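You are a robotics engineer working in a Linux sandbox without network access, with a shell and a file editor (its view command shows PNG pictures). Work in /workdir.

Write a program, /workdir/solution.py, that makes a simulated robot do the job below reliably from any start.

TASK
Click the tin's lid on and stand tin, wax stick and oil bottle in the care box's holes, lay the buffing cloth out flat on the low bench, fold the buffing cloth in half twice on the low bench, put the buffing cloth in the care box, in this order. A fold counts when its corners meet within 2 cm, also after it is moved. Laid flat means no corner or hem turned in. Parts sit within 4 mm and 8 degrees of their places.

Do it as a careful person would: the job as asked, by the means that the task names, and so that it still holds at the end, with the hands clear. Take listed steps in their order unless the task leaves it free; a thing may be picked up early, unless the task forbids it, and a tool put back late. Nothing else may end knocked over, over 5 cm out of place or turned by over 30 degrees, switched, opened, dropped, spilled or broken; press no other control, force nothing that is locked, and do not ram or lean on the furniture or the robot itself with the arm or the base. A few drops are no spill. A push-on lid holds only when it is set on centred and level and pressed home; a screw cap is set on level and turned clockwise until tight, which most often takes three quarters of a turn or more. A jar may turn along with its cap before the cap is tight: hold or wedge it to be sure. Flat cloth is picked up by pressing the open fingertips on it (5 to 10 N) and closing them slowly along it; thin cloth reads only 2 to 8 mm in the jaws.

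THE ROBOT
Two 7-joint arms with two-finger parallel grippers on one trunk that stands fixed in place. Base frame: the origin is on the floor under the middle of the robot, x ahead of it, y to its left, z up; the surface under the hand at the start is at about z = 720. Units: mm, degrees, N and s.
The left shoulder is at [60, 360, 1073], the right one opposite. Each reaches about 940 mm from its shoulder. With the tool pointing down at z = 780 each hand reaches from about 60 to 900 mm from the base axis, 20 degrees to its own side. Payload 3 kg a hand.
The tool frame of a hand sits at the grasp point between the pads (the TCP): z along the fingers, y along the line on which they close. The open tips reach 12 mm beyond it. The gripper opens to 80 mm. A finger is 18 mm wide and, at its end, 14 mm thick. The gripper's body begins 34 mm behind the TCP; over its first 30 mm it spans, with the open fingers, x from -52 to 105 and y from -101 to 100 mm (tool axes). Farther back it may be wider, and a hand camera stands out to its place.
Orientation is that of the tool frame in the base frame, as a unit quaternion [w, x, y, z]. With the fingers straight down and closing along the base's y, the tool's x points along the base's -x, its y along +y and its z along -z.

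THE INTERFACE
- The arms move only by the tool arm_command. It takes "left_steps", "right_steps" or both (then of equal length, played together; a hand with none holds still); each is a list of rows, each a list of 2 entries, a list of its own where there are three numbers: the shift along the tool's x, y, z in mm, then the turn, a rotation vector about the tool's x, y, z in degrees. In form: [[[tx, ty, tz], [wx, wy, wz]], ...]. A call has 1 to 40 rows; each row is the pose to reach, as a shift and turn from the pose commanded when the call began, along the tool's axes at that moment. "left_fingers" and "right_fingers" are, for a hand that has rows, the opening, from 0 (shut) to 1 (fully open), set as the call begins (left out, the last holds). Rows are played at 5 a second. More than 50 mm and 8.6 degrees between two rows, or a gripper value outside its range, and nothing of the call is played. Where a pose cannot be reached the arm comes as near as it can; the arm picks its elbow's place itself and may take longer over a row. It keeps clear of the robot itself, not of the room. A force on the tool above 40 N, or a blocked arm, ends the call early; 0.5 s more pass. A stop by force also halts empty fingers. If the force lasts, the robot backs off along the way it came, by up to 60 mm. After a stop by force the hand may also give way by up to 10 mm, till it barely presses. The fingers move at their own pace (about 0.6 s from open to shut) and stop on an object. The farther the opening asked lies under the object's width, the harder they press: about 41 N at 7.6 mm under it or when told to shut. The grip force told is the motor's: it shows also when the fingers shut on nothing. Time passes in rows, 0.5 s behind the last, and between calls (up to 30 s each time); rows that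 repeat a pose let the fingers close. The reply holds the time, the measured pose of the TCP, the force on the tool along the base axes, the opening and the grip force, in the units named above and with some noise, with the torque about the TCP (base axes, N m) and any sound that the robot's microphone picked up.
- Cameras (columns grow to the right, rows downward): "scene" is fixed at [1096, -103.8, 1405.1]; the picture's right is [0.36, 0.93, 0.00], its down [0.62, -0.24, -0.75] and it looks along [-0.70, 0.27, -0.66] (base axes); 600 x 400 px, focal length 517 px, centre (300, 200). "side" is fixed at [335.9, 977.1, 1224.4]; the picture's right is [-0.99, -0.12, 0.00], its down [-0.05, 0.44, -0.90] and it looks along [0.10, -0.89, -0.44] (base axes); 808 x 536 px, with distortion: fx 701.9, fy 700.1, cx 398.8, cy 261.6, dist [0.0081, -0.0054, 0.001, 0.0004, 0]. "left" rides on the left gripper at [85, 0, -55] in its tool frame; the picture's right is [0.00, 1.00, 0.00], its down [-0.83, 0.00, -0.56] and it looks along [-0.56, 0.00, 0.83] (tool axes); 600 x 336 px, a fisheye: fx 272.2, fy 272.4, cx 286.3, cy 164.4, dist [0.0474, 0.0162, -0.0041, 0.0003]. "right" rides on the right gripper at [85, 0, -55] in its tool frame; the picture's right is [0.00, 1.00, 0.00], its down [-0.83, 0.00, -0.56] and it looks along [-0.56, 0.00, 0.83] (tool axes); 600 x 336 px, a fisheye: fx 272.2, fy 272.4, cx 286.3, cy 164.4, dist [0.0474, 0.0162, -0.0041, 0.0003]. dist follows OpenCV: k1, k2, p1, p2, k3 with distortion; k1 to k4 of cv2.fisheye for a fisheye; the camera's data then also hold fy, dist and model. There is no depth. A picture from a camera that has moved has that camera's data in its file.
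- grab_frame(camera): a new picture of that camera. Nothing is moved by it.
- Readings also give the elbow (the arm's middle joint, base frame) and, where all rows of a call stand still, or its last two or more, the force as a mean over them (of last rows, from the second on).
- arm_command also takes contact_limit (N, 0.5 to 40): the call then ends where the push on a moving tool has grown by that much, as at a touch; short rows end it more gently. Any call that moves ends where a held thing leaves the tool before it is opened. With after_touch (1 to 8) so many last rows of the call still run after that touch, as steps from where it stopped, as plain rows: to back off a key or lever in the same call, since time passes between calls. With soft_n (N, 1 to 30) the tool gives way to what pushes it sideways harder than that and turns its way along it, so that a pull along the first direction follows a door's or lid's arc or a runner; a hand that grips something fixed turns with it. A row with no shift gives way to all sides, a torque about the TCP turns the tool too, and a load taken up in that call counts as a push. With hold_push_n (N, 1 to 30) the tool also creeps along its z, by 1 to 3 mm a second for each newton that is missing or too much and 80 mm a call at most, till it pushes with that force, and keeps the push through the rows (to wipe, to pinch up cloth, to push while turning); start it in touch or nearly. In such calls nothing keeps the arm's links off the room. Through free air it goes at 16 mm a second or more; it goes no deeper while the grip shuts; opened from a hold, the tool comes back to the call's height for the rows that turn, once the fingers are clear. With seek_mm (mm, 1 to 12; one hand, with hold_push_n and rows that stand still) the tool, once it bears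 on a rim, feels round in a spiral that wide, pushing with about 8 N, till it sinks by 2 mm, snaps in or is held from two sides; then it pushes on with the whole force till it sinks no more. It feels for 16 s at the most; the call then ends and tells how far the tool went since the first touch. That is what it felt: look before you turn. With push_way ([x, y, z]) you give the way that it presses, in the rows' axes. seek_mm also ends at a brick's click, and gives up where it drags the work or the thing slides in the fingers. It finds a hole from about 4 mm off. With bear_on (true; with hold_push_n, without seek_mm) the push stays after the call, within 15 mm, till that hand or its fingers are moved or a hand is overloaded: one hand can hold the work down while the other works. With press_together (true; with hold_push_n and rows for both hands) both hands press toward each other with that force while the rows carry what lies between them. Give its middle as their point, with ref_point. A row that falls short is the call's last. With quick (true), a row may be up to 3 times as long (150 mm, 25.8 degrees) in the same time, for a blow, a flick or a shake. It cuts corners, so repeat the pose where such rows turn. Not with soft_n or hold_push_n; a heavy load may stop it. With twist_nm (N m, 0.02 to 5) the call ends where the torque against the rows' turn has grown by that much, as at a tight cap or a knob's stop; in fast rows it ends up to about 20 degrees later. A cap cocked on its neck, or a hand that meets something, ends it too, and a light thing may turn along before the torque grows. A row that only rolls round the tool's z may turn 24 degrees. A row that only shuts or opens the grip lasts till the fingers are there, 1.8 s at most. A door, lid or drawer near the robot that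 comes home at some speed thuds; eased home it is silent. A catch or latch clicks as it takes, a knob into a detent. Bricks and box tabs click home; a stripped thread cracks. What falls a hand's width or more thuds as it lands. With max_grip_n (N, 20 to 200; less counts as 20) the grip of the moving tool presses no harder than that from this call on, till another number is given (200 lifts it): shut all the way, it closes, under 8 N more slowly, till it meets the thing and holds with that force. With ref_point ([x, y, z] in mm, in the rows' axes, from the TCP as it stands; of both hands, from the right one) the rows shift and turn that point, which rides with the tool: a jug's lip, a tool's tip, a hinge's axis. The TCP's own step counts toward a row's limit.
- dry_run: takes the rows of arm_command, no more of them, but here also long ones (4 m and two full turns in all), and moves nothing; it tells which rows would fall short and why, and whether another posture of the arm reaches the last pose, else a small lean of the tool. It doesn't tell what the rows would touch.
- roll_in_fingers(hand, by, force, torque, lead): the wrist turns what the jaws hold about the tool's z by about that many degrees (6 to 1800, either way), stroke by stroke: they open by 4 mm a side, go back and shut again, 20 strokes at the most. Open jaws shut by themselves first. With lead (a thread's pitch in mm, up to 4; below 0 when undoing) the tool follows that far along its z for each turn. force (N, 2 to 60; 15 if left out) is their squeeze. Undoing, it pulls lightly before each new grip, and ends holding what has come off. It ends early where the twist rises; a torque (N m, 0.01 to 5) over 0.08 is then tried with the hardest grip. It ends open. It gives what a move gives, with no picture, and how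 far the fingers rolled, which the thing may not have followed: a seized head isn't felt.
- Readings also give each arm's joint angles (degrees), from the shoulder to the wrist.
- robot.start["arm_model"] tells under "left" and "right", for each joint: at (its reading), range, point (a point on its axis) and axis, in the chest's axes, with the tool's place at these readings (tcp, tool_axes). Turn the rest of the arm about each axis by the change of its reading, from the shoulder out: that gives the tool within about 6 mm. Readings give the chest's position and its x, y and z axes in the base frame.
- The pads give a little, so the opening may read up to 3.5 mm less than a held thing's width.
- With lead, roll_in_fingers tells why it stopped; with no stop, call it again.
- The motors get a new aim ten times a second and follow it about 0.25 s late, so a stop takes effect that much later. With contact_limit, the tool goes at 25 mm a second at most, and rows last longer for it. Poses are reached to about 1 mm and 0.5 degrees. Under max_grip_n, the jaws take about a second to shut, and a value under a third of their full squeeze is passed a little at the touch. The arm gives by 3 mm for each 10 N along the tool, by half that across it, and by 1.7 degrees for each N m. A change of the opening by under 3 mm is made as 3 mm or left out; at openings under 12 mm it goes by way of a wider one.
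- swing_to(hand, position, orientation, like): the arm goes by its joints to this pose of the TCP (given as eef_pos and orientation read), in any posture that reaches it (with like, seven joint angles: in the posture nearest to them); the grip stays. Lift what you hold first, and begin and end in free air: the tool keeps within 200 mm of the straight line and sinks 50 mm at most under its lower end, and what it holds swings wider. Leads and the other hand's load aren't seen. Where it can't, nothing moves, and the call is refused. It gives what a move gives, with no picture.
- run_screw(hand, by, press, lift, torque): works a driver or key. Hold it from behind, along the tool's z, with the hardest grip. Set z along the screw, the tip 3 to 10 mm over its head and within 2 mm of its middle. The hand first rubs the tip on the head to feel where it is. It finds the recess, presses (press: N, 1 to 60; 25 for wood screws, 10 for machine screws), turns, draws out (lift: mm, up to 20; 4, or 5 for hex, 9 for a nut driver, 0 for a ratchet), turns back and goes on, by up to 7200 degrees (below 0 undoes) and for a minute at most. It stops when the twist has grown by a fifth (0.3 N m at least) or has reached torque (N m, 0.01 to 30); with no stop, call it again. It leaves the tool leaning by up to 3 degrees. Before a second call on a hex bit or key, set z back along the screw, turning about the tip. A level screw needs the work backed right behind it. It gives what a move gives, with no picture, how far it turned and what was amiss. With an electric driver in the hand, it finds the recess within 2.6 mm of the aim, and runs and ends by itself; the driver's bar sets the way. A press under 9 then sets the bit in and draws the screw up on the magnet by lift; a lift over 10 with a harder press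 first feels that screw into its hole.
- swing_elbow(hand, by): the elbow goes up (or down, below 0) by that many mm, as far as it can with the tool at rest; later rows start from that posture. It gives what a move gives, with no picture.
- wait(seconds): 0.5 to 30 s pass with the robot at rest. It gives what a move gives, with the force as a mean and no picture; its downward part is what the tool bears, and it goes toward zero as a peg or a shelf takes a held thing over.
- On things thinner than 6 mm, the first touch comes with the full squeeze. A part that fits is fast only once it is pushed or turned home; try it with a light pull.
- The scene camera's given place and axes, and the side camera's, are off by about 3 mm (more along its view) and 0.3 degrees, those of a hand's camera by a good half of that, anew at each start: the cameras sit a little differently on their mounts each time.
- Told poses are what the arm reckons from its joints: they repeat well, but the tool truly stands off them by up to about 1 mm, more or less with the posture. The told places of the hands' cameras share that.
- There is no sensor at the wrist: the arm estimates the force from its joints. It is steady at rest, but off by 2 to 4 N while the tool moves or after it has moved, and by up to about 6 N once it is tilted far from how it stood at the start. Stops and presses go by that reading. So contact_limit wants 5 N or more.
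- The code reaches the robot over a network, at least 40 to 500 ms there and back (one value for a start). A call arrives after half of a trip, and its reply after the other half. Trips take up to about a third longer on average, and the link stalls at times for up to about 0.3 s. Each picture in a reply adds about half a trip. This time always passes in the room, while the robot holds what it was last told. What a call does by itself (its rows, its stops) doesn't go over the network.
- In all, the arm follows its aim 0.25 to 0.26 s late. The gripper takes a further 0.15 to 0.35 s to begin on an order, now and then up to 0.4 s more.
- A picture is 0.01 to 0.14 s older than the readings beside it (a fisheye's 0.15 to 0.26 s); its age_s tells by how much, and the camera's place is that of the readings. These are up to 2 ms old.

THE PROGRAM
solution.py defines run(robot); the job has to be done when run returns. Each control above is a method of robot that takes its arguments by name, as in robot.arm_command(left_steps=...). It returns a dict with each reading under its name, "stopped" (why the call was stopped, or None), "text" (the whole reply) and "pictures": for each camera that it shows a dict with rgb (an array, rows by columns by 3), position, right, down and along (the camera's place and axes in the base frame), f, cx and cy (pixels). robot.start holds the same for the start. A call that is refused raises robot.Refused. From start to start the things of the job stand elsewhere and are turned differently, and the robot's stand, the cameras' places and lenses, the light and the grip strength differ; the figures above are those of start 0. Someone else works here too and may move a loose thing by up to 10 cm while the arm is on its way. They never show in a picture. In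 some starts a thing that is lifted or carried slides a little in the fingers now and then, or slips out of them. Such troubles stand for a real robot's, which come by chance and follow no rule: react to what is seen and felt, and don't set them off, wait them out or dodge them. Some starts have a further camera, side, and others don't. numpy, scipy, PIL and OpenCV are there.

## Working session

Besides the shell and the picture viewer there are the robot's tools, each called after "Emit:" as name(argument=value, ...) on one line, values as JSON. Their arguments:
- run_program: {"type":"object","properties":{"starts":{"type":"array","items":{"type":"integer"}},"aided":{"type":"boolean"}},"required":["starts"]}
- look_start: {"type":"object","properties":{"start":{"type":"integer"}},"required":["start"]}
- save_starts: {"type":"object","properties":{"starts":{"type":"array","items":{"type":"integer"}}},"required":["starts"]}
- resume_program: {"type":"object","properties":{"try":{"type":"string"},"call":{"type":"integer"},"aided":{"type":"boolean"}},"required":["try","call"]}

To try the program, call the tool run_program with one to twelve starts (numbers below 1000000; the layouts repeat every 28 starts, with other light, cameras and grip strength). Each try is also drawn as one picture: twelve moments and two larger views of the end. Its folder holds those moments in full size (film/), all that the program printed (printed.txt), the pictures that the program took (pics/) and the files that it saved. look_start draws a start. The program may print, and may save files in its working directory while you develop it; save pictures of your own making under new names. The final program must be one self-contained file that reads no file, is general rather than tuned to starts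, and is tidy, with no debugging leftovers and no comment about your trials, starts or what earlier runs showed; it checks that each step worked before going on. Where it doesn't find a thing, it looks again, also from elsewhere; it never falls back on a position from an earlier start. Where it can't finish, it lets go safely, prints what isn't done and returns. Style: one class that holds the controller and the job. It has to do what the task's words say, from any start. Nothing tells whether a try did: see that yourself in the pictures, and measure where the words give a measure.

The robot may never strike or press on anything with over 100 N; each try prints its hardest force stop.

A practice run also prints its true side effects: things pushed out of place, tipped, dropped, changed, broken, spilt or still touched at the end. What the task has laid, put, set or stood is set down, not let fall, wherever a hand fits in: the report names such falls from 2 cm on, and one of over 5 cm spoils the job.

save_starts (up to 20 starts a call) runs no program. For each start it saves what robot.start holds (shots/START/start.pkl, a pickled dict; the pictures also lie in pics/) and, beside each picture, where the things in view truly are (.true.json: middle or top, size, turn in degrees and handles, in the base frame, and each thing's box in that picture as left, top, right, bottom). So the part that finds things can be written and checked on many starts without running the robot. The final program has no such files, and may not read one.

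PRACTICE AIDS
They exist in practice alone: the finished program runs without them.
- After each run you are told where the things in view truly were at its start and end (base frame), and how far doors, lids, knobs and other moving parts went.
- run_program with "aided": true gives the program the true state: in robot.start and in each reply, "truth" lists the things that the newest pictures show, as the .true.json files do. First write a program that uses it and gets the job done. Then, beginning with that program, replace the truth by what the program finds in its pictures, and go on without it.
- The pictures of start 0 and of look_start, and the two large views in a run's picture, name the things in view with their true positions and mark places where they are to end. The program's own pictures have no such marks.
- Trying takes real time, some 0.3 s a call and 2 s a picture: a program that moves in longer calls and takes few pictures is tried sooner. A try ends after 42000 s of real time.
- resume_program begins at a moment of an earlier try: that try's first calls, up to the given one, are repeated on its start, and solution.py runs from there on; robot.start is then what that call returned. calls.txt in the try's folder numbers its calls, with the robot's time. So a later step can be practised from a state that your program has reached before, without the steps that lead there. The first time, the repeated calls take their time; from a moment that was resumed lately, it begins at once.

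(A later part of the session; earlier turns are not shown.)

```bash
cd /workdir && sed -n 228,272p src/h_cloth.py; cat src/f_ctl.py src/i_job.py src/z_dev.py
```

```text
    @staticmethod
    def facing(point, distance):
        """The pose from which the right camera looks level at a point, toward the left."""
        axes = tool(275, 56, 95)
        return point - axes @ (distance * CAMERA_ALONG + CAMERA_AT), axes

    def catch_lowest_corner(self):
        """The right hand takes the lowest tip of the hanging cloth, which is a corner; tells how low it hung."""
        top, picture = self.aim['left'][0], self.picture('right')
        sight = lowest_sight(picture)
        tip = picture['position'] + sight * np.linalg.norm((top - picture['position'])[:2]) / np.linalg.norm(sight[:2])
        lift = np.clip(985 - tip[2], -120, 60)
        tip = tip + lift * UP
        self.move({'left': raised(self.aim['left'], lift), 'right': self.facing(tip, 250)}, rest=2)
        for _ in range(3):
            pictures = [self.look('right', self.facing(tip + (x, 0, 0), 250)) for x in (0, -90, 90)]
            origins, sights = np.array([p['position'] for p in pictures]), np.array([lowest_sight(p) for p in pictures])
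            tip, miss = meeting(origins, sights)
            tip[2] = (origins + sights * np.einsum('ij,ij->i', tip - origins, sights)[:, None])[:, 2].min()
            log('    tip', tip.round(), 'miss %.1f' % miss, dev_tip(tip))  #D
            if np.linalg.norm((tip - top)[:2]) > 160 or tip[2] < 900:
                break
            grip, axes = tip + 13 * UP + 3 * heading(90), tool(270, 90, 90)
            self.move({'right': (grip - 110 * heading(90), axes)}, {'right': (grip, axes)}, step=30)
            self.stay(['right'], 3, 0)
            if self.holds_cloth('right'):
                return np.linalg.norm(self.aim['left'][0] - grip)
            self.move({'right': (grip - 130 * heading(90), axes)}, fingers={'right': 80})
        raise RuntimeError('the lowest corner of the cloth was not caught')

    def near_end(self, hang):
        """Where the right hand ends when it lays cloth toward the robot: as far out as its reach allows."""
        x = np.clip(self.farthest(912) - hang - 45, self.bench[0] - 135, 480)
        return np.array([x, self.free_edge() + INSET, BENCH + 17])

    def take_next_corner(self, length):
        """Lays the cloth down between both hands, so that a second corner points outward, and takes that."""
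        span = length - 15
        along = 90 - np.degrees(np.arccos(min(375 / span, 1)))
        self.lay(self.near_end(330) + 25 * UP, 180, taut(300, 370), span, along)
        self.let_go(['left'], 80)
        held = at(self.aim['right'][0], BENCH + 2)
        middle = held + 200 * heading(along) + 200 * heading(along - 90)
        outline = cloth_outline([self.look('left', self.viewpoint(middle, 420, 90, 20))], middle, 300, 2)
        apex = corner(outline, along - 110)


class CareBoxJob:
    """The controller of both arms, and the job."""

    def __init__(self, robot):
        self.robot = robot
        self.reading = robot.start
        self.aim = {hand: self.pose(hand) for hand in SHOULDER}
        self.white = {hand: bench_tint(robot.start['pictures'][hand]) for hand in SHOULDER}
        self.camera_error = {hand: np.zeros(2) for hand in SHOULDER}
        self.box = None
        self.bench = None
        self.things = {}
        self.load = None
        self.sounds = ''
        self.lid_on = False

    # ---------------------------------------------------------------- arms and cameras

    @staticmethod
    def attempt(step, *arguments, **options):
        """Does a step if it can; tells whether it could."""
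        try:
            step(*arguments, **options)
        except RuntimeError as error:
            log('ERROR (attempt)', step.__name__, error)  #D
            return False
        return True

    def pose(self, hand):
        w, x, y, z = self.reading[hand + '_orientation']
        return np.array(self.reading[hand + '_eef_pos'], float), Rotation.from_quat([x, y, z, w]).as_matrix()

    def opening(self, hand):
        return self.reading[hand + '_opening']

    def rows(self, hand, path):
        position, axes = self.aim[hand]
        return [[((p - position) @ axes).tolist(), Rotation.from_matrix(axes.T @ a).as_rotvec(degrees=True).tolist()]
                for p, a in path]

    def play(self, paths, fingers=None, **options):
        """Plays a list of poses for each hand; tells whether a touch ended it. Any other stop is an error."""
        feeling = 'contact_limit' in options or 'hold_push_n' in options
        for first in range(0, len(next(iter(paths.values()))), 40):
            call = {hand + '_steps': self.rows(hand, path[first:first + 40]) for hand, path in paths.items()}
            call.update({hand + '_fingers': width / 80 for hand, width in (fingers or {}).items()})
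            self.reading = self.robot.arm_command(**call, **options)
            self.sounds += str(self.reading.get('heard') or '')
            stopped, short = self.reading['stopped'], any('out of reach' in key for key in self.reading)
            dev_call(self, paths, first, options)  #D
            for hand, path in paths.items():
                (position, axes), (goal, goal_axes) = self.pose(hand), path[first:first + 40][-1]
                if stopped or feeling or np.linalg.norm(position - goal) > 2:
                    self.aim[hand] = position, axes
                else:
                    self.aim[hand] = goal, goal_axes
            if stopped and 'left the tool' in stopped:
                self.load = None
            elif stopped and feeling:
                return True
            if stopped or short:
                raise RuntimeError(stopped or 'an arm fell short')
        return False

    def move(self, *legs, step=45, pace=8, rest=0, fingers=None, **options):
        """Goes straight through the legs, each of which gives a pose for one hand or both."""
        paths = {hand: [self.aim[hand]] for leg in legs for hand in leg}
        for leg in legs:
            ends = {hand: leg.get(hand, path[-1]) for hand, path in paths.items()}
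            count = max(rows_needed(hand, paths[hand][-1], end, step, pace) for hand, end in ends.items())
            for hand, end in ends.items():
                paths[hand] += between(hand, paths[hand][-1], end, count)
        return self.play({hand: path[1:] + path[-1:] * rest for hand, path in paths.items()}, fingers, **options)

    def stay(self, hands, rows, width=None, **options):
        fingers = None if width is None else {hand: width for hand in hands}
        return self.play({hand: [self.aim[hand]] * rows for hand in hands}, fingers, **options)

    def settle(self, hand, pose, **options):
        """Moves to a pose in free air and takes out what the arm misses it by."""
        self.move({hand: pose}, rest=2, **options)
        if np.linalg.norm(self.pose(hand)[0] - pose[0]) > 0.4:
            self.aim[hand] = self.pose(hand)
            self.move({hand: pose}, rest=1)

    def swing(self, hand, pose):
        """Goes through free air to a pose, and arrives with the elbow up."""
        reach = azimuth(pose[0][:2] - SHOULDER[hand])
        roll = twist(hand, *pose)[1] - 180 - reach
        sign = 1 if hand == 'right' else -1
        x, y, z, w = Rotation.from_matrix(pose[1]).as_quat().tolist()
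        try:
            self.reading = self.robot.swing_to(hand=hand, position=pose[0].tolist(), orientation=[w, x, y, z],
                                               like=[float(sign * reach), 20, 0, 110, 0, 60, float(-sign * roll)])
        except self.robot.Refused as refusal:
            raise RuntimeError(str(refusal)) from refusal
        dev_call(self, {hand: [pose]}, 0, {'swing': 1})  #D
        self.aim[hand] = self.pose(hand)
        if self.reading['stopped']:
            raise RuntimeError(self.reading['stopped'])

    def can_follow(self, hand, poses):
        if not all(at_ease(hand, pose) for pose in poses):
            return False
        path = [self.aim[hand]]
        for pose in poses:
            path += between(hand, path[-1], pose, min(rows_needed(hand, path[-1], pose, 200, 40), 39 // len(poses)))
        reply = self.robot.dry_run(**{hand + '_steps': self.rows(hand, path[1:])})
        dev_dry(self, hand, poses, reply)  #D
        return not any('fall short' in key for key in reply)

    def picture(self, hand):
        reply = self.robot.grab_frame(camera=hand)
        picture = dict(reply['pictures'][hand])
        across, down = self.camera_error[hand]
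        picture['position'] = picture['position'] + across * picture['right'] + down * picture['down']
        dev_picture(self, hand, picture, reply)  #D
        load = self.load if self.load and self.load.hand == hand else None
        return prepare(picture, self.white[hand], self.pose(hand), self.opening(hand), load)

    @staticmethod
    def viewpoint(target, distance, side=180, slant=0):
        """The pose from which a hand's camera looks at a point from above, or by a slant from its own side."""
        axes = tool(side, 34 - slant)
        return target - axes @ (distance * CAMERA_ALONG + CAMERA_AT), axes

    def look(self, hand, pose):
        self.move({hand: pose}, rest=2, fingers=None if self.load else {hand: 80})
        return self.picture(hand)

    def overlook(self, target, distance, side=90, hand='left'):
        """A picture of a point from as nearly above as the arm allows."""
        poses = [self.viewpoint(target, distance, side, slant) for slant in range(0, 60, 5)]
        picture = self.look(hand, next((pose for pose in poses if extension(hand, pose) < 680), poses[-1]))
        self.raise_elbows([hand])
        return picture

    def rise(self, hand, z):
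        position, axes = self.aim[hand]
        if position[2] < z - 1:
            away = position[:2] - SHOULDER[hand]
            clear = SHOULDER[hand] + unit(away) * np.clip(np.linalg.norm(away), 400, 720)
            self.move({hand: (at(position, min(z, max(position[2], 830))), axes)}, {hand: (at(clear, z), axes)})

    def park(self, hand):
        place = at(SHOULDER[hand] + (440, 0), 1100)
        if np.linalg.norm(self.aim[hand][0] - place) > 10:
            if not self.attempt(self.rise, hand, 950) and self.aim[hand][0][2] < 880:
                self.attempt(self.move, {hand: raised(self.aim[hand], 890 - self.aim[hand][0][2])})
            self.swing(hand, (place, tool(180)))

    def unwind(self, hand):
        """Brings an arm whose elbow has wandered back into a plain posture."""
        joints = self.reading[hand + '_joint angles']
        if max(abs(joints[2]), abs(joints[4])) > 25:
            self.rise(hand, 950)
            position, axes = self.aim[hand]
            away = SHOULDER[hand] + 540 * unit(position[:2] - SHOULDER[hand])
            self.swing(hand, (at(away, 1000), tool(150 if hand == 'left' else 260)))

    def raise_elbows(self, hands=tuple(SHOULDER)):
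        """Lifts an elbow that has wandered sideways, with the tool at rest."""
        for hand in hands:
            joints = self.reading[hand + '_joint angles']
            if abs(joints[1]) > 12 and abs(joints[2]) > 30:
                try:
                    self.reading = self.robot.swing_elbow(hand=hand, by=200)
                except self.robot.Refused:
                    continue
                dev_call(self, {hand: [self.aim[hand]]}, 0, {'elbow': 1})  #D
                self.aim[hand] = self.pose(hand)

    # ---------------------------------------------------------------- the job

    def take_stock(self):
        """Looks where the box stands, and if that is news, where the things are."""
        if self.find_box():
            names = ['tin'] if self.lid_on else ['lid', 'open tin']
            self.survey([name for name in names + ['stick', 'bottle'] if not (self.load and self.load.name == name)
                         and not (name in self.things and self.in_hole(name, self.things[name]))])

    def recover(self):
        """After a step with the small things has failed: sets down what is still held, and frees the hands."""
        self.stay(SHOULDER, 3)
        if self.load and self.opening(self.load.hand) < 8:
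            self.load = None
        for hand in SHOULDER:
            holds = self.load and self.load.hand == hand
            self.move({hand: raised(self.aim[hand], max(900 - self.aim[hand][0][2], 0))},
                      fingers=None if holds else {hand: 80})
        if self.load and (self.load.hand == 'right' or self.load.name == 'lid'):
            self.put_aside()
        self.take_stock()
        if self.load:
            self.put_aside()

    def persist(self, step, *arguments, tries=4):
        for _ in range(tries - 1):
            try:
                return step(*arguments)
            except RuntimeError as error:
                log('ERROR', error)  #D
                self.attempt(self.recover)
        return step(*arguments)


import pickle, time, traceback
DEV = SimpleNamespace(n=0, truth=None, t=time.time(), width={2: 32, 4: 48}, roll={2: 5, 4: 3}, xe=64, short=9, pitch=28, apex=6, down=0, hold=88, spread=99, again=0, path=DOWN)
TRUE = {'open tin': 'polish tin', 'tin': 'polish tin', 'lid': 'polish lid', 'stick': 'wax stick', 'bottle': 'oil bottle', 'cloth': 'buffing cloth', 'box': 'care box'}
def log(*a):
    with open('log.txt', 'a') as f: print(*a, file=f)
def true(name):
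    for t in DEV.truth or []:
        if t['name'] == TRUE[name] and 'centre' in t: return t
def dev_call(job, paths, first, options):
    DEV.n += 1; r = job.reading; DEV.truth = r.get('truth')
    known = ('eef_pos', 'orientation', 'force', 'torque', 'opening', 'angles', 'elbow', 'chest', 'clock', 'text', 'pictures', 'truth', 'stopped', 'joints allow', 'stops so far')
    extra = {k: v for k, v in r.items() if not any(w in k for w in known)}
    for h, p in paths.items():
        pm, rm = job.pose(h); g = p[first:first + 40][-1]
        log(f'  #{DEV.n} {h[0]} t={r["clock"]} rt={time.time()-DEV.t:.0f} n={len(p)} {",".join(k[:6] for k in options)} at {pm.round()} err {(pm-g[0]).round(1)} {angle_between(rm, g[1]):.1f} F {np.round(r[h+"_contact_force"])} op {r[h+"_opening"]} J {np.round(r[h+"_joint angles"]).astype(int).tolist()} {r["stopped"] or ""} {extra or ""}')
def dev_dry(job, hand, poses, reply):
    DEV.n += 1
    bad = [v for k, v in reply.items() if 'fall short' in k]
    if bad: log(f'  #{DEV.n} dry {hand} {poses[-1][0].round()} side {twist(hand, *poses[-1])[1]:.0f} FAIL', str(bad)[:140])
def dev_picture(job, hand, picture, reply):
    DEV.n += 1; DEV.truth = reply.get('truth')
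    import inspect
    note = [f.function for f in inspect.stack()[2:5] if f.function not in ('look', '<listcomp>')][0]
    log(f'  #{DEV.n} picture {hand} {note}', ' '.join(f"{k[0]}{np.array(true(k)['centre']).astype(int).tolist()}/{true(k)['tilt']}" for k in ('tin', 'lid', 'stick', 'bottle') if true(k)) if not getattr(DEV, 'cloth', 0) else '')
    if getattr(DEV, 'cloth', 0) and true('cloth'): t = true('cloth'); log('     cloth', np.array(t['own_corners']).astype(int).tolist(), 'top', t['top_z'], 'open', t['lies_open'])
    pickle.dump({'pic': picture, 'truth': DEV.truth, 'white': job.white[hand], 'load': job.load and dict(vars(job.load)), 'last': {k: v for k, v in job.reading.items() if k not in ('pictures', 'text', 'arm_model')}}, open(f'p{DEV.n:03d}_{note}.pkl', 'wb'))
def dev_thing(job, name, pose, note):
    t = true(name)
    if pose is None: return log('   ', note, name, 'None')
    log('   ', note, name, pose.middle.round(1), 'tilt %.0f az %.0f match %.2f' % (tilt(pose), azimuth(pose.axes[:, 2 if tilt(pose) > 1 else 0]), pose.match), t and f"err {(pose.middle - t['centre']).round(1)} true tilt {t['tilt']}")
def dev_cloth():
    t = true('cloth')
    if not t: return ''
    K = np.array(t['own_corners'], float)
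    return 'TRUE open %.2f top %.0f sides %s diag %s z %s' % (t['lies_open'], t['top_z'], sides(K).round().astype(int).tolist(), np.linalg.norm(K[:2] - K[2:], axis=1).round().astype(int).tolist(), (K[:, 2] - 720).astype(int).tolist())
def dev_rel():
    t = true('cloth')
    if not t: return 'unseen'
    K = np.array(t['own_corners'], float); o = np.argsort(K[:, 2], kind='stable')
    return 'TRUE spread %.0f / %.0f' % tuple(max(np.linalg.norm((a - b)[:n]) for a in K for b in K) for n in (2, 3)) + ' %s top %d' % ((K - (*K[0, :2], 720)).round().astype(int).tolist(), t['top_z'])
def dev_tip(tip):
    t = true('cloth')
    if not t: return ''
    K = np.array(t['own_corners'], float); d = K - tip
    return 'true %s z %s' % (d[np.argmin(np.linalg.norm(d, axis=1))].round().astype(int).tolist(), np.sort(d[:, 2]).astype(int).tolist())
def dev_abs():
    t = true('cloth')
    return np.array(t['own_corners']).astype(int).tolist() if t else ''
DEV.pinch = lambda job, poses, width, plies: job.pinch(poses, width)
```

```bash
cd /workdir && cat src/g_rigid.py src/e_sheet.py
```

```text
    # ---------------------------------------------------------------- finding the box and the things

    def in_box(self, x, y, z):
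        return self.box.middle + self.box.axes @ (x, y, z)

    def seat(self, name):
        return self.in_box(*HOLES[name][:2], FLOOR + height(name) / 2)

    def in_hole(self, name, pose):
        return name in HOLES and tilt(pose) < 1 and np.linalg.norm(pose.middle - self.seat(name)) < 5

    def find_box(self):
        """Finds the box, and how far the left camera sits off its told place; tells whether the box has been moved."""
        self.park('right')
        old = self.box
        stowed = [name for name, pose in self.things.items() if self.in_hole(name, pose)]
        targets = [(540, 60), (540, -120), (560, 240), (660, 60), (440, 0)]
        for target in [None, old.middle + (30, 80, 0), *targets] if old else targets:
            box = old if target is None else spot_box(self.overlook(at(target, INSERT), 440, 180))
            if not box:
                continue
            over = box.middle + box.axes @ (5, 116, INSERT + 150 + (60 if self.load else 0))
            box, error, contrast = fit_box([self.look('left', (over, tool(side))) for side in (235, 145, 55)], box)
            log('box', box.middle.round(1), round(azimuth(box.axes[:, 0]), 1), 'camera', error.round(1), 'contrast %.2f' % contrast)  #D
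            if contrast > 0.5:
                self.box = box
                self.bench = at(box.middle, BENCH) if old is None else self.bench
                self.camera_error['left'] += error
                self.things.update({name: SimpleNamespace(middle=self.seat(name), axes=box.axes) for name in stowed})
                return old is None or np.linalg.norm(box.middle - old.middle) > 5
        raise RuntimeError('the care box was not found')

    def box_in_place(self, picture):
        box, _, contrast = fit_box([picture], self.box)
        shift = box.middle + 116 * box.axes[:, 1] - self.in_box(0, 116, 0)
        log('    box check', shift.round(1), 'contrast %.2f' % contrast)  #D
        return contrast > 0.3 and np.linalg.norm(shift) < 5

    def survey(self, names, around=None):
        """Looks for things from three sides: all over the board and the bench, or close round a point."""
        self.rise('left', 880)
        self.unwind('left')
        if around is None:
            views = [(self.in_box(-20, 200, BOARD), 320, 90, 30), (self.in_box(0, 200, BOARD), 320, 180, 30),
                     (self.in_box(50, 150, BOARD), 430, 180, 0)]
        else:
            views = [(around, 260, 80, 15), (around, 260, 190, 15), (around, 280, 135, -10),
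                     (around, 300, 180, 35), (around, 300, 120, 35)]
        poses = [pose for pose in (self.viewpoint(*view) for view in views) if at_ease('left', pose)][:3]
        pictures = [self.look('left', pose) for pose in poses if self.can_follow('left', [pose])][::-1]
        for name in names:
            self.things.pop(name, None)
        for name in sorted(names, key=list(PROFILES).index):
            pose = search(name, pictures, self.box, self.things) if len(pictures) > 1 else None
            dev_thing(self, name, pose, 'survey')  #D
            if pose and pose.match > (0.5 if name == 'lid' else 0.08):
                self.things[name] = pose

    def find(self, name):
        """Makes sure that a thing's place is known; unless it stands upright, it is looked at from close by."""
        for around in (None, self.in_box(-60, 330, BOARD), self.in_box(200, 200, BOARD), self.in_box(0, 0, BOARD)):
            if name not in self.things:
                self.survey([name], around)
        if name in self.things and tilt(self.things[name]) > 1:
            self.survey([name], self.things[name].middle)
        if name not in self.things:
            raise RuntimeError(f'the {name} was not found')
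        return self.things[name]

    def confirm(self, name, picture):
        """Refits a thing in a close picture, and tells how far it moved; forgets it if it is no longer there."""
        old = self.things.pop(name)
        middle, spread = old.middle, np.array([4, 4, 0, 0, 0, 8])
        if tilt(old) < 1:
            middle = at(middle, terrain(self.box, outside(name, old)).max() + height(name) / 2)
        above = RIM - 4 if self.in_hole(name, old) else 0
        pose = climb(matcher(name, [picture], 4, self.things, above=above), middle, old.axes, spread)
        pose = climb(matcher(name, [picture], 1.5, self.things, above=above), pose.middle, pose.axes, spread / 4, 8, 30)
        dev_thing(self, name, pose, 'confirm')  #D
        if pose.match < (0.6 if name == 'lid' else 0.15):
            raise RuntimeError(f'the {name} is no longer in its place')
        self.things[name] = pose
        return np.linalg.norm(pose.middle - old.middle)

    def obstacles(self, name, pose, ground):
        """Points of what stands round a pose, but for the named thing and the ground that it rests on."""
        points = grid(pose[0] - 250, pose[0] + 250, 0, 3).reshape(-1, 3)
        points[:, 2] = terrain(self.box, points)
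        level = points[:, 2] <= ground + 1
        points[level & (np.linalg.norm(points[:, :2] - pose[0][:2], axis=1) < 75), 2] -= 10
        keep = ~level | (np.arange(len(points)) % 7 == 0)
        return np.vstack([points[keep]] + [outside(other, p) for other, p in self.things.items() if other != name])

    def choose(self, hand, name, poses, width, ground, before=(), enough=8):
        """Of some poses, the first that is clear enough of all else and in reach; failing that, the clearest."""
        gaps = [min(hand_gap(pose, width, self.obstacles(name, pose, ground)), enough) for pose in poses]
        order = [k for k in np.argsort(np.negative(gaps), kind='stable') if gaps[k] > 0.5 and at_ease(hand, poses[k])]
        for k in order[:10]:
            if self.can_follow(hand, [*before, raised(poses[k], 100), poses[k]]):
                log('   chose', k, 'gap %.1f' % gaps[k], 'side %.0f' % twist(hand, *poses[k])[1])  #D
                return poses[k]
        return None

    # ---------------------------------------------------------------- picking and placing

    def grip_poses(self, name, lean=0):
        """Ways to take a thing: from above if it stands, else across it with the hand leaning toward its top."""
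        thing = self.things[name]
        axis = thing.axes[:, 2]
        if tilt(thing) < 1:
            point = thing.middle + (GRIP_HEIGHT[name] - height(name) / 2) * UP
            sides = np.arange(45, 300, 15.0) if name != 'stick' else azimuth(thing.axes[:, 0]) + np.arange(0, 360, 90)
            return [(point, tool(side)) for side in sorted(sides, key=lambda side: abs(wrap(side - 165)))]
        point = thing.middle + axis * (height(name) / 2 - (12 if squat(name) else 18))
        point[2] = max(point[2], outside(name, thing)[:, 2].min() + 14.5 + 9 * np.sin(np.radians(lean)))
        return [(point, tool(azimuth(axis) + flip, lean, azimuth(-axis))) for flip in (0, 180)]

    def ground_under(self, name):
        return terrain(self.box, outside(name, self.things[name])).min()

    def pick(self, hand, name, grip):
        """Takes a thing by the given pose, which follows the thing if a last look shows it a little elsewhere."""
        width = 2 * radius(name)
        self.rise(hand, 865)
        hover = raised(grip, max(outside(name, self.things[name])[:, 2].max() + 45 - grip[0][2], 60))
        self.move({hand: (at(grip[0], max(hover[0][2], 865)), grip[1])}, {hand: hover}, rest=2, fingers={hand: 80})
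        old = self.things[name]
        if self.confirm(name, self.picture(hand)) > 12:
            raise RuntimeError(f'the {name} has been moved')
        thing = self.things[name]
        spin = thing.axes @ old.axes.T if name == 'stick' or tilt(thing) > 1 else np.eye(3)
        grip = thing.middle + spin @ (grip[0] - old.middle), spin @ grip[1]
        self.settle(hand, raised(grip, 32), fingers={hand: min(width + 18, 80)})
        if self.move({hand: grip}, step=8, contact_limit=8):
            self.things.pop(name)
            raise RuntimeError(f'the fingers met something on the way to the {name}')
        self.stay([hand], 3, 0)
        del self.things[name]
        if abs(self.opening(hand) - width + 1) > 5:
            raise RuntimeError(f'the {name} is not in the fingers')
        position, axes = self.pose(hand)
        middle = (thing.middle - position) @ axes * (1, 0, 1)
        self.load = SimpleNamespace(name=name, hand=hand, middle=middle, axes=axes.T @ thing.axes)

    def holding_at(self, middle, axes):
        """The hand's pose, turned as given, that puts the middle of its load at a point."""
        return middle - axes @ self.load.middle, axes

    def carry(self, pose, over=0):
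        """Carries the load to a pose, clear of what stands on the way."""
        hand, name = self.load.hand, self.load.name
        start = self.aim[hand]
        way = np.linspace(start[0], pose[0], 20)
        tops = [outside(other, thing)[:, 2].max() for other, thing in self.things.items()
                if np.linalg.norm(way[:, :2] - thing.middle[:2], axis=1).min() < 85]
        z = max(max([RIM, *tops]) + 14 + GRIP_HEIGHT[name], 820, start[0][2] + over)
        self.move({hand: (at(start[0], z), start[1])}, {hand: (at(pose[0], max(z, pose[0][2])), pose[1])},
                  {hand: pose}, step=30, rest=2)

    def release(self, spare=20):
        hand, self.load = self.load.hand, None
        self.stay([hand], 2, min(self.opening(hand) + spare, 80))
        position, axes = self.aim[hand]
        self.move({hand: (position - 35 * axes[:, 2], axes)}, step=12)

    def set_down(self, pose):
        """Sets the load down at a pose, by touch, and lets go."""
        hand, name = self.load.hand, self.load.name
        self.carry(raised(pose, 15))
        self.move({hand: raised(pose, -12)}, step=4, contact_limit=6)
        position, axes = self.pose(hand)
        self.things[name] = SimpleNamespace(middle=position + axes @ self.load.middle, axes=axes @ self.load.axes)
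        self.release()

    def free_spots(self, name):
        """Places on the bench in front of the board that the left hand reaches with ease."""
        spots = [self.in_box(x, y, BENCH) for x in (215, 245, 275) for y in (150, 200, 100, 50, 0, -50)]
        spots = [spot for spot in spots if np.linalg.norm(spot[:2] - SHOULDER['left']) < 775
                 and all(np.linalg.norm(spot[:2] - p.middle[:2]) > 90 for o, p in self.things.items() if o != name)]
        return sorted(spots, key=lambda spot: np.linalg.norm(spot[:2] - SHOULDER['left']) > 730)

    def resting_poses(self, name, grip, lean, sides):
        """Poses of a hand with this grip that rest the thing on a free spot, leaning as given toward each side."""
        thing = self.things[name]
        axis = thing.axes[:, 2]
        spin = azimuth(axis) if tilt(thing) > 1 else azimuth(grip[1][:, 0])
        tip = turn(heading(spin + 90), lean - tilt(thing))
        lowest = ((outside(name, thing) - grip[0]) @ tip.T)[:, 2].min()
        poses = []
        for spot in self.free_spots(name):
            for side in sides:
                change = turn(UP, side - spin) @ tip
                poses.append((at(spot + change @ (grip[0] - thing.middle), BENCH - lowest), change @ grip[1]))
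        return poses

    def stand_up(self, name):
        """Moves a thing to a free spot: upright if a hand can manage that, else lying so that it can next time."""
        slope, width, ground = tilt(self.things[name]), 2 * radius(name) + 18, self.ground_under(name)
        rock = 22 if squat(name) else 0
        if slope < 50:
            ways = [(hand, min(slope, lean), 0, range(55, 415, 45)) for hand in SHOULDER for lean in (30, 15, 0)]
        else:
            ways = [('left', 24, rock, (55, 40, 70)), ('left', 0, 90, (55,)), ('right', 0, 90, (55, 145, 190))]
        self.unwind('left')
        for hand, lean, end_lean, sides in ways:
            if hand == 'right':
                self.park('left')
            for option in self.grip_poses(name, lean)[:1 if end_lean < 90 < 2 * slope else 6]:
                grip = self.choose(hand, name, [option], width, ground, enough=3)
                rest = grip and self.choose(hand, name, self.resting_poses(name, grip, end_lean, sides), width, BENCH,
                                            [raised(grip, 100)])
                if rest:
                    self.pick(hand, name, grip)
                    self.set_down(rest)
                    if hand == 'right':
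                        self.park(hand)
                    return self.survey([name], self.things[name].middle)
        self.things.pop(name)
        raise RuntimeError(f'no hand can get at the {name}')

    def standing(self, name, firmly=False):
        """Has a thing stand upright in the left hand's reach, and if asked wholly on one level, as it must to be pressed on."""
        for _ in range(4):
            thing = self.find(name)
            ring = thing.middle + (radius(name) - 2) * np.array([heading(a) for a in range(0, 360, 20)])
            handy = at_ease('left', (at(thing.middle, 880), tool(180)))
            if tilt(thing) < 1 and handy and not (firmly and np.ptp(terrain(self.box, ring)) > 0):
                return
            self.stand_up(name)
        raise RuntimeError(f'the {name} does not stand')

    def take(self, name):
        self.unwind('left')
        grip = self.choose('left', name, self.grip_poses(name), 2 * radius(name) + 18, self.ground_under(name))
        if grip is None:
            self.things.pop(name)
            raise RuntimeError(f'the left hand cannot get at the {name}')
        self.pick('left', name, grip)

    def put_aside(self):
        """Sets the load down on a free spot, turned as it is."""
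        hand, name = self.load.hand, self.load.name
        axes = self.aim[hand][1]
        lowest = outside(name, SimpleNamespace(middle=0, axes=axes @ self.load.axes))[:, 2].min()
        poses = [self.holding_at(at(spot, BENCH - lowest), axes) for spot in self.free_spots(name)]
        pose = self.choose(hand, name, poses, 2 * radius(name) + 18, BENCH)
        if pose is None:
            raise RuntimeError(f'there is no free spot for the {name}')
        self.set_down(pose)

    # ---------------------------------------------------------------- lid, tin, wax stick and bottle

    def over_tin(self, axes):
        """The hand's pose, turned as given, with the lid in it home on the tin."""
        rise = height('tin') - height('open tin') / 2 - height('lid') / 2
        return self.holding_at(self.things['open tin'].middle + rise * UP, axes)

    def press_lid(self, home):
        """Sets the lid on, feels for the rim if it sits high, and presses; tells whether it clicked."""
        self.settle('left', raised(home, 16))
        self.sounds = ''
        self.move({'left': raised(home, -6)}, step=3, contact_limit=6)
        log('   lid touch', (self.pose('left')[0] - home[0]).round(1))  #D
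        touch = self.pose('left')[0][2]
        if touch > home[0][2] + 4:
            self.stay(['left'], 3, hold_push_n=10, seek_mm=4)
            log('   lid seek', (self.pose('left')[0] - home[0]).round(1))  #D
        if 'snap' not in self.sounds and self.pose('left')[0][2] < max(home[0][2] + 6.5, touch - 4):
            self.stay(['left'], 8, hold_push_n=30)
            if 'snap' not in self.sounds:
                self.move({'left': raised(self.aim['left'], -16)}, step=1, contact_limit=40)
        log('   lid pressed', (self.pose('left')[0] - home[0]).round(1), self.sounds)  #D
        return 'snap' in self.sounds

    def close_tin(self):
        """Clicks the lid on, and is left holding the shut tin by it."""
        self.standing('open tin', firmly=True)
        self.standing('lid')
        self.take('lid')
        side = azimuth(self.aim['left'][1][:, 0])
        sides = sorted(np.arange(45, 300, 15.0), key=lambda s: abs(wrap(s - side)))
        home = self.choose('left', 'open tin', [self.over_tin(tool(s)) for s in sides], 70, BOARD)
        if home is None:
            raise RuntimeError('the lid cannot be brought over the tin')
        for shift in (0, 2.5, -2.5):
            self.carry(raised(home, 70))
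            if self.confirm('open tin', self.picture('left')) > 12:
                raise RuntimeError('the tin has been moved')
            home = self.over_tin(home[1])
            if self.press_lid((home[0] + shift * home[1][:, 0], home[1])):
                position, axes = self.pose('left')
                self.load.name, self.lid_on = 'tin', True
                self.load.middle = (self.things.pop('open tin').middle + 2 * UP - position) @ axes * (1, 0, 1)
                self.load.middle[2] = GRIP_HEIGHT['tin'] - height('tin') / 2
                return self.move({'left': raised(self.aim['left'], 30)})
        raise RuntimeError('the lid did not click')

    def over_hole(self, name):
        """The hand's pose with its load in the hole."""
        axes = self.aim['left'][1]
        if name == 'stick':
            spins = wrap(azimuth(self.box.axes[:, 0]) - azimuth((axes @ self.load.axes)[:, 0]) + np.arange(0, 360, 90))
        else:
            spins = np.arange(-180, 180, 6.0)
        poses = [self.holding_at(self.seat(name), turn(UP, spin) @ axes) for spin in sorted(spins, key=abs)]
        home = self.choose('left', name, poses, self.opening('left') + 7, FLOOR, enough=3)
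        if home is None:
            raise RuntimeError(f'the {name} cannot be brought over its hole')
        return home

    def stow(self, name):
        """Stands a thing in its hole."""
        if not self.load:
            if self.in_hole(name, self.find(name)):
                return
            self.standing(name)
            self.take(name)
        home, depth = self.over_hole(name), INSERT - FLOOR
        self.carry(raised(home, depth + 30))
        if not self.box_in_place(self.picture('left')):
            self.rise('left', 950)
            self.take_stock()
            home = self.over_hole(name)
            self.carry(raised(home, depth + 30))
        self.settle('left', raised(home, depth + 6))
        self.move({'left': raised(home, -6)}, step=3, contact_limit=6)
        log('   insert', name, (self.pose('left')[0] - home[0]).round(1))  #D
        if self.pose('left')[0][2] > home[0][2] + 5:
            self.stay(['left'], 3, hold_push_n=8, seek_mm=4)
            log('   seek', name, (self.pose('left')[0] - home[0]).round(1))  #D
        if self.pose('left')[0][2] > home[0][2] + 10:
            raise RuntimeError(f'the {name} did not go into its hole')
        self.things[name] = SimpleNamespace(middle=self.seat(name), axes=self.box.axes)
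        self.release(7)
        self.move({'left': raised(home, 70)}, rest=2, fingers={'left': 80})
        self.confirm(name, self.picture('left'))
        if not self.in_hole(name, self.things[name]):
            del self.things[name]
            raise RuntimeError(f'the {name} does not stand in its hole')


def largest_patch(mask):
    """The pixels (column, row) round the largest patch of a mask."""
    mask = cv2.morphologyEx(mask.astype(np.uint8), cv2.MORPH_OPEN, np.ones((3, 3), np.uint8))
    contours = cv2.findContours(mask, cv2.RETR_EXTERNAL, cv2.CHAIN_APPROX_NONE)[0]
    contour = max(contours, key=cv2.contourArea, default=None)
    if contour is None or cv2.contourArea(contour) < 300:
        raise RuntimeError('the cloth is not to be seen')
    return contour[:, 0]


def cloth_outline(pictures, middle, reach, step, z=BENCH + 2):
    """The outline of the cloth on a level plane, within some reach of a point. Later pictures count for more."""
    plane = grid(middle[:2] - reach, middle[:2] + reach, z, step)
    votes = sum(3 ** k * sample(evidence(picture, 'cloth'), project(picture, plane)) for k, picture in enumerate(pictures))
    columns, rows = largest_patch(votes > 0).T
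    return plane[rows, columns]


def area(outline):
    return cv2.contourArea(outline[:, :2].astype(np.float32))


def corner(outline, toward):
    """The point of an outline that sticks out most toward an azimuth, and whether it is a clean right angle."""
    around = np.roll(outline, -np.argmax(outline @ heading(toward)), 0)
    tip, hems, offsets = around[0], [], []
    for side in (around, around[::-1]):
        distance = np.linalg.norm(side - tip, axis=1)
        points = side[np.argmax(distance > 10):np.argmax(distance > 55)]
        if len(points) < 5:
            return SimpleNamespace(point=tip, clean=False)
        hem = unit(points[-3:].mean(0) - points[:3].mean(0))
        hems.append(hem)
        offsets.append(abs(np.cross(points - tip, hem)[:, 2]).max())
    log('    corner', tip[:2].round(), 'angle %.0f' % np.degrees(np.arccos(hems[0] @ hems[1])), np.round(offsets, 1))  #D
    return SimpleNamespace(point=tip, clean=abs(hems[0] @ hems[1]) < 0.3 and max(offsets) < 7)


def corner_spread(outline, toward):
    """How far apart the corners of the plies lie; they make steps where the outline sticks out toward an azimuth."""
    tip = outline[np.argmax(outline @ heading(toward))]
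    near = outline[np.linalg.norm(outline - tip, axis=1) < 45]
    first, last = (near[np.argmax(near @ heading(toward + side))] for side in (-31, 31))
    return np.linalg.norm(first - last)


def quad(outline):
    """The four corners of a sheet (near right, near left, far left, far right), and how far its hems stray."""
    yaw = wrap(cv2.minAreaRect(outline[:, :2].astype(np.float32))[2], 90)
    corners = np.array([outline[np.argmax(outline @ heading(yaw + side))] for side in (225, 135, 45, 315)])
    polygon = corners[:, :2].astype(np.float32)
    return corners, max(abs(cv2.pointPolygonTest(polygon, (float(x), float(y)), True)) for x, y, _ in outline[::3])


def sides(corners):
    """Lengths of the near, left, far and right sides."""
    return np.linalg.norm(np.roll(corners, -1, 0) - corners, axis=1)


def taut(hang, travel):
    """The way down that keeps a hanging cloth taut, level at first and steep at last: height over the end, distance to it."""
    return [(t * (hang + 15), t * t * travel) for t in np.linspace(1, 0, 7)]


def lowest_sight(picture):
    """The line of sight to the lowest tip of the hanging cloth."""
    pixels = largest_patch(evidence(picture, 'cloth') > 0)
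    matrix = np.array([[picture['f'], 0, picture['cx']], [0, picture['fy'], picture['cy']], [0, 0, 1]])
    flat = cv2.fisheye.undistortPoints(pixels[None].astype(float), matrix, np.array(picture['dist'], float))[0]
    sights = flat @ np.array([picture['right'], picture['down']]) + picture['along']
    return unit(sights[np.argmin(sights[:, 2] / np.hypot(sights[:, 0], sights[:, 1]))])


def meeting(origins, sights):
    """The point nearest to some lines, and how far it is off them."""
    across = np.eye(3) - np.einsum('ij,ik->ijk', sights, sights)
    point = np.linalg.solve(across.sum(0), np.einsum('ijk,ik->j', across, origins))
    return point, np.linalg.norm(np.einsum('ijk,ik->ij', across, point - origins), axis=1).max()
```

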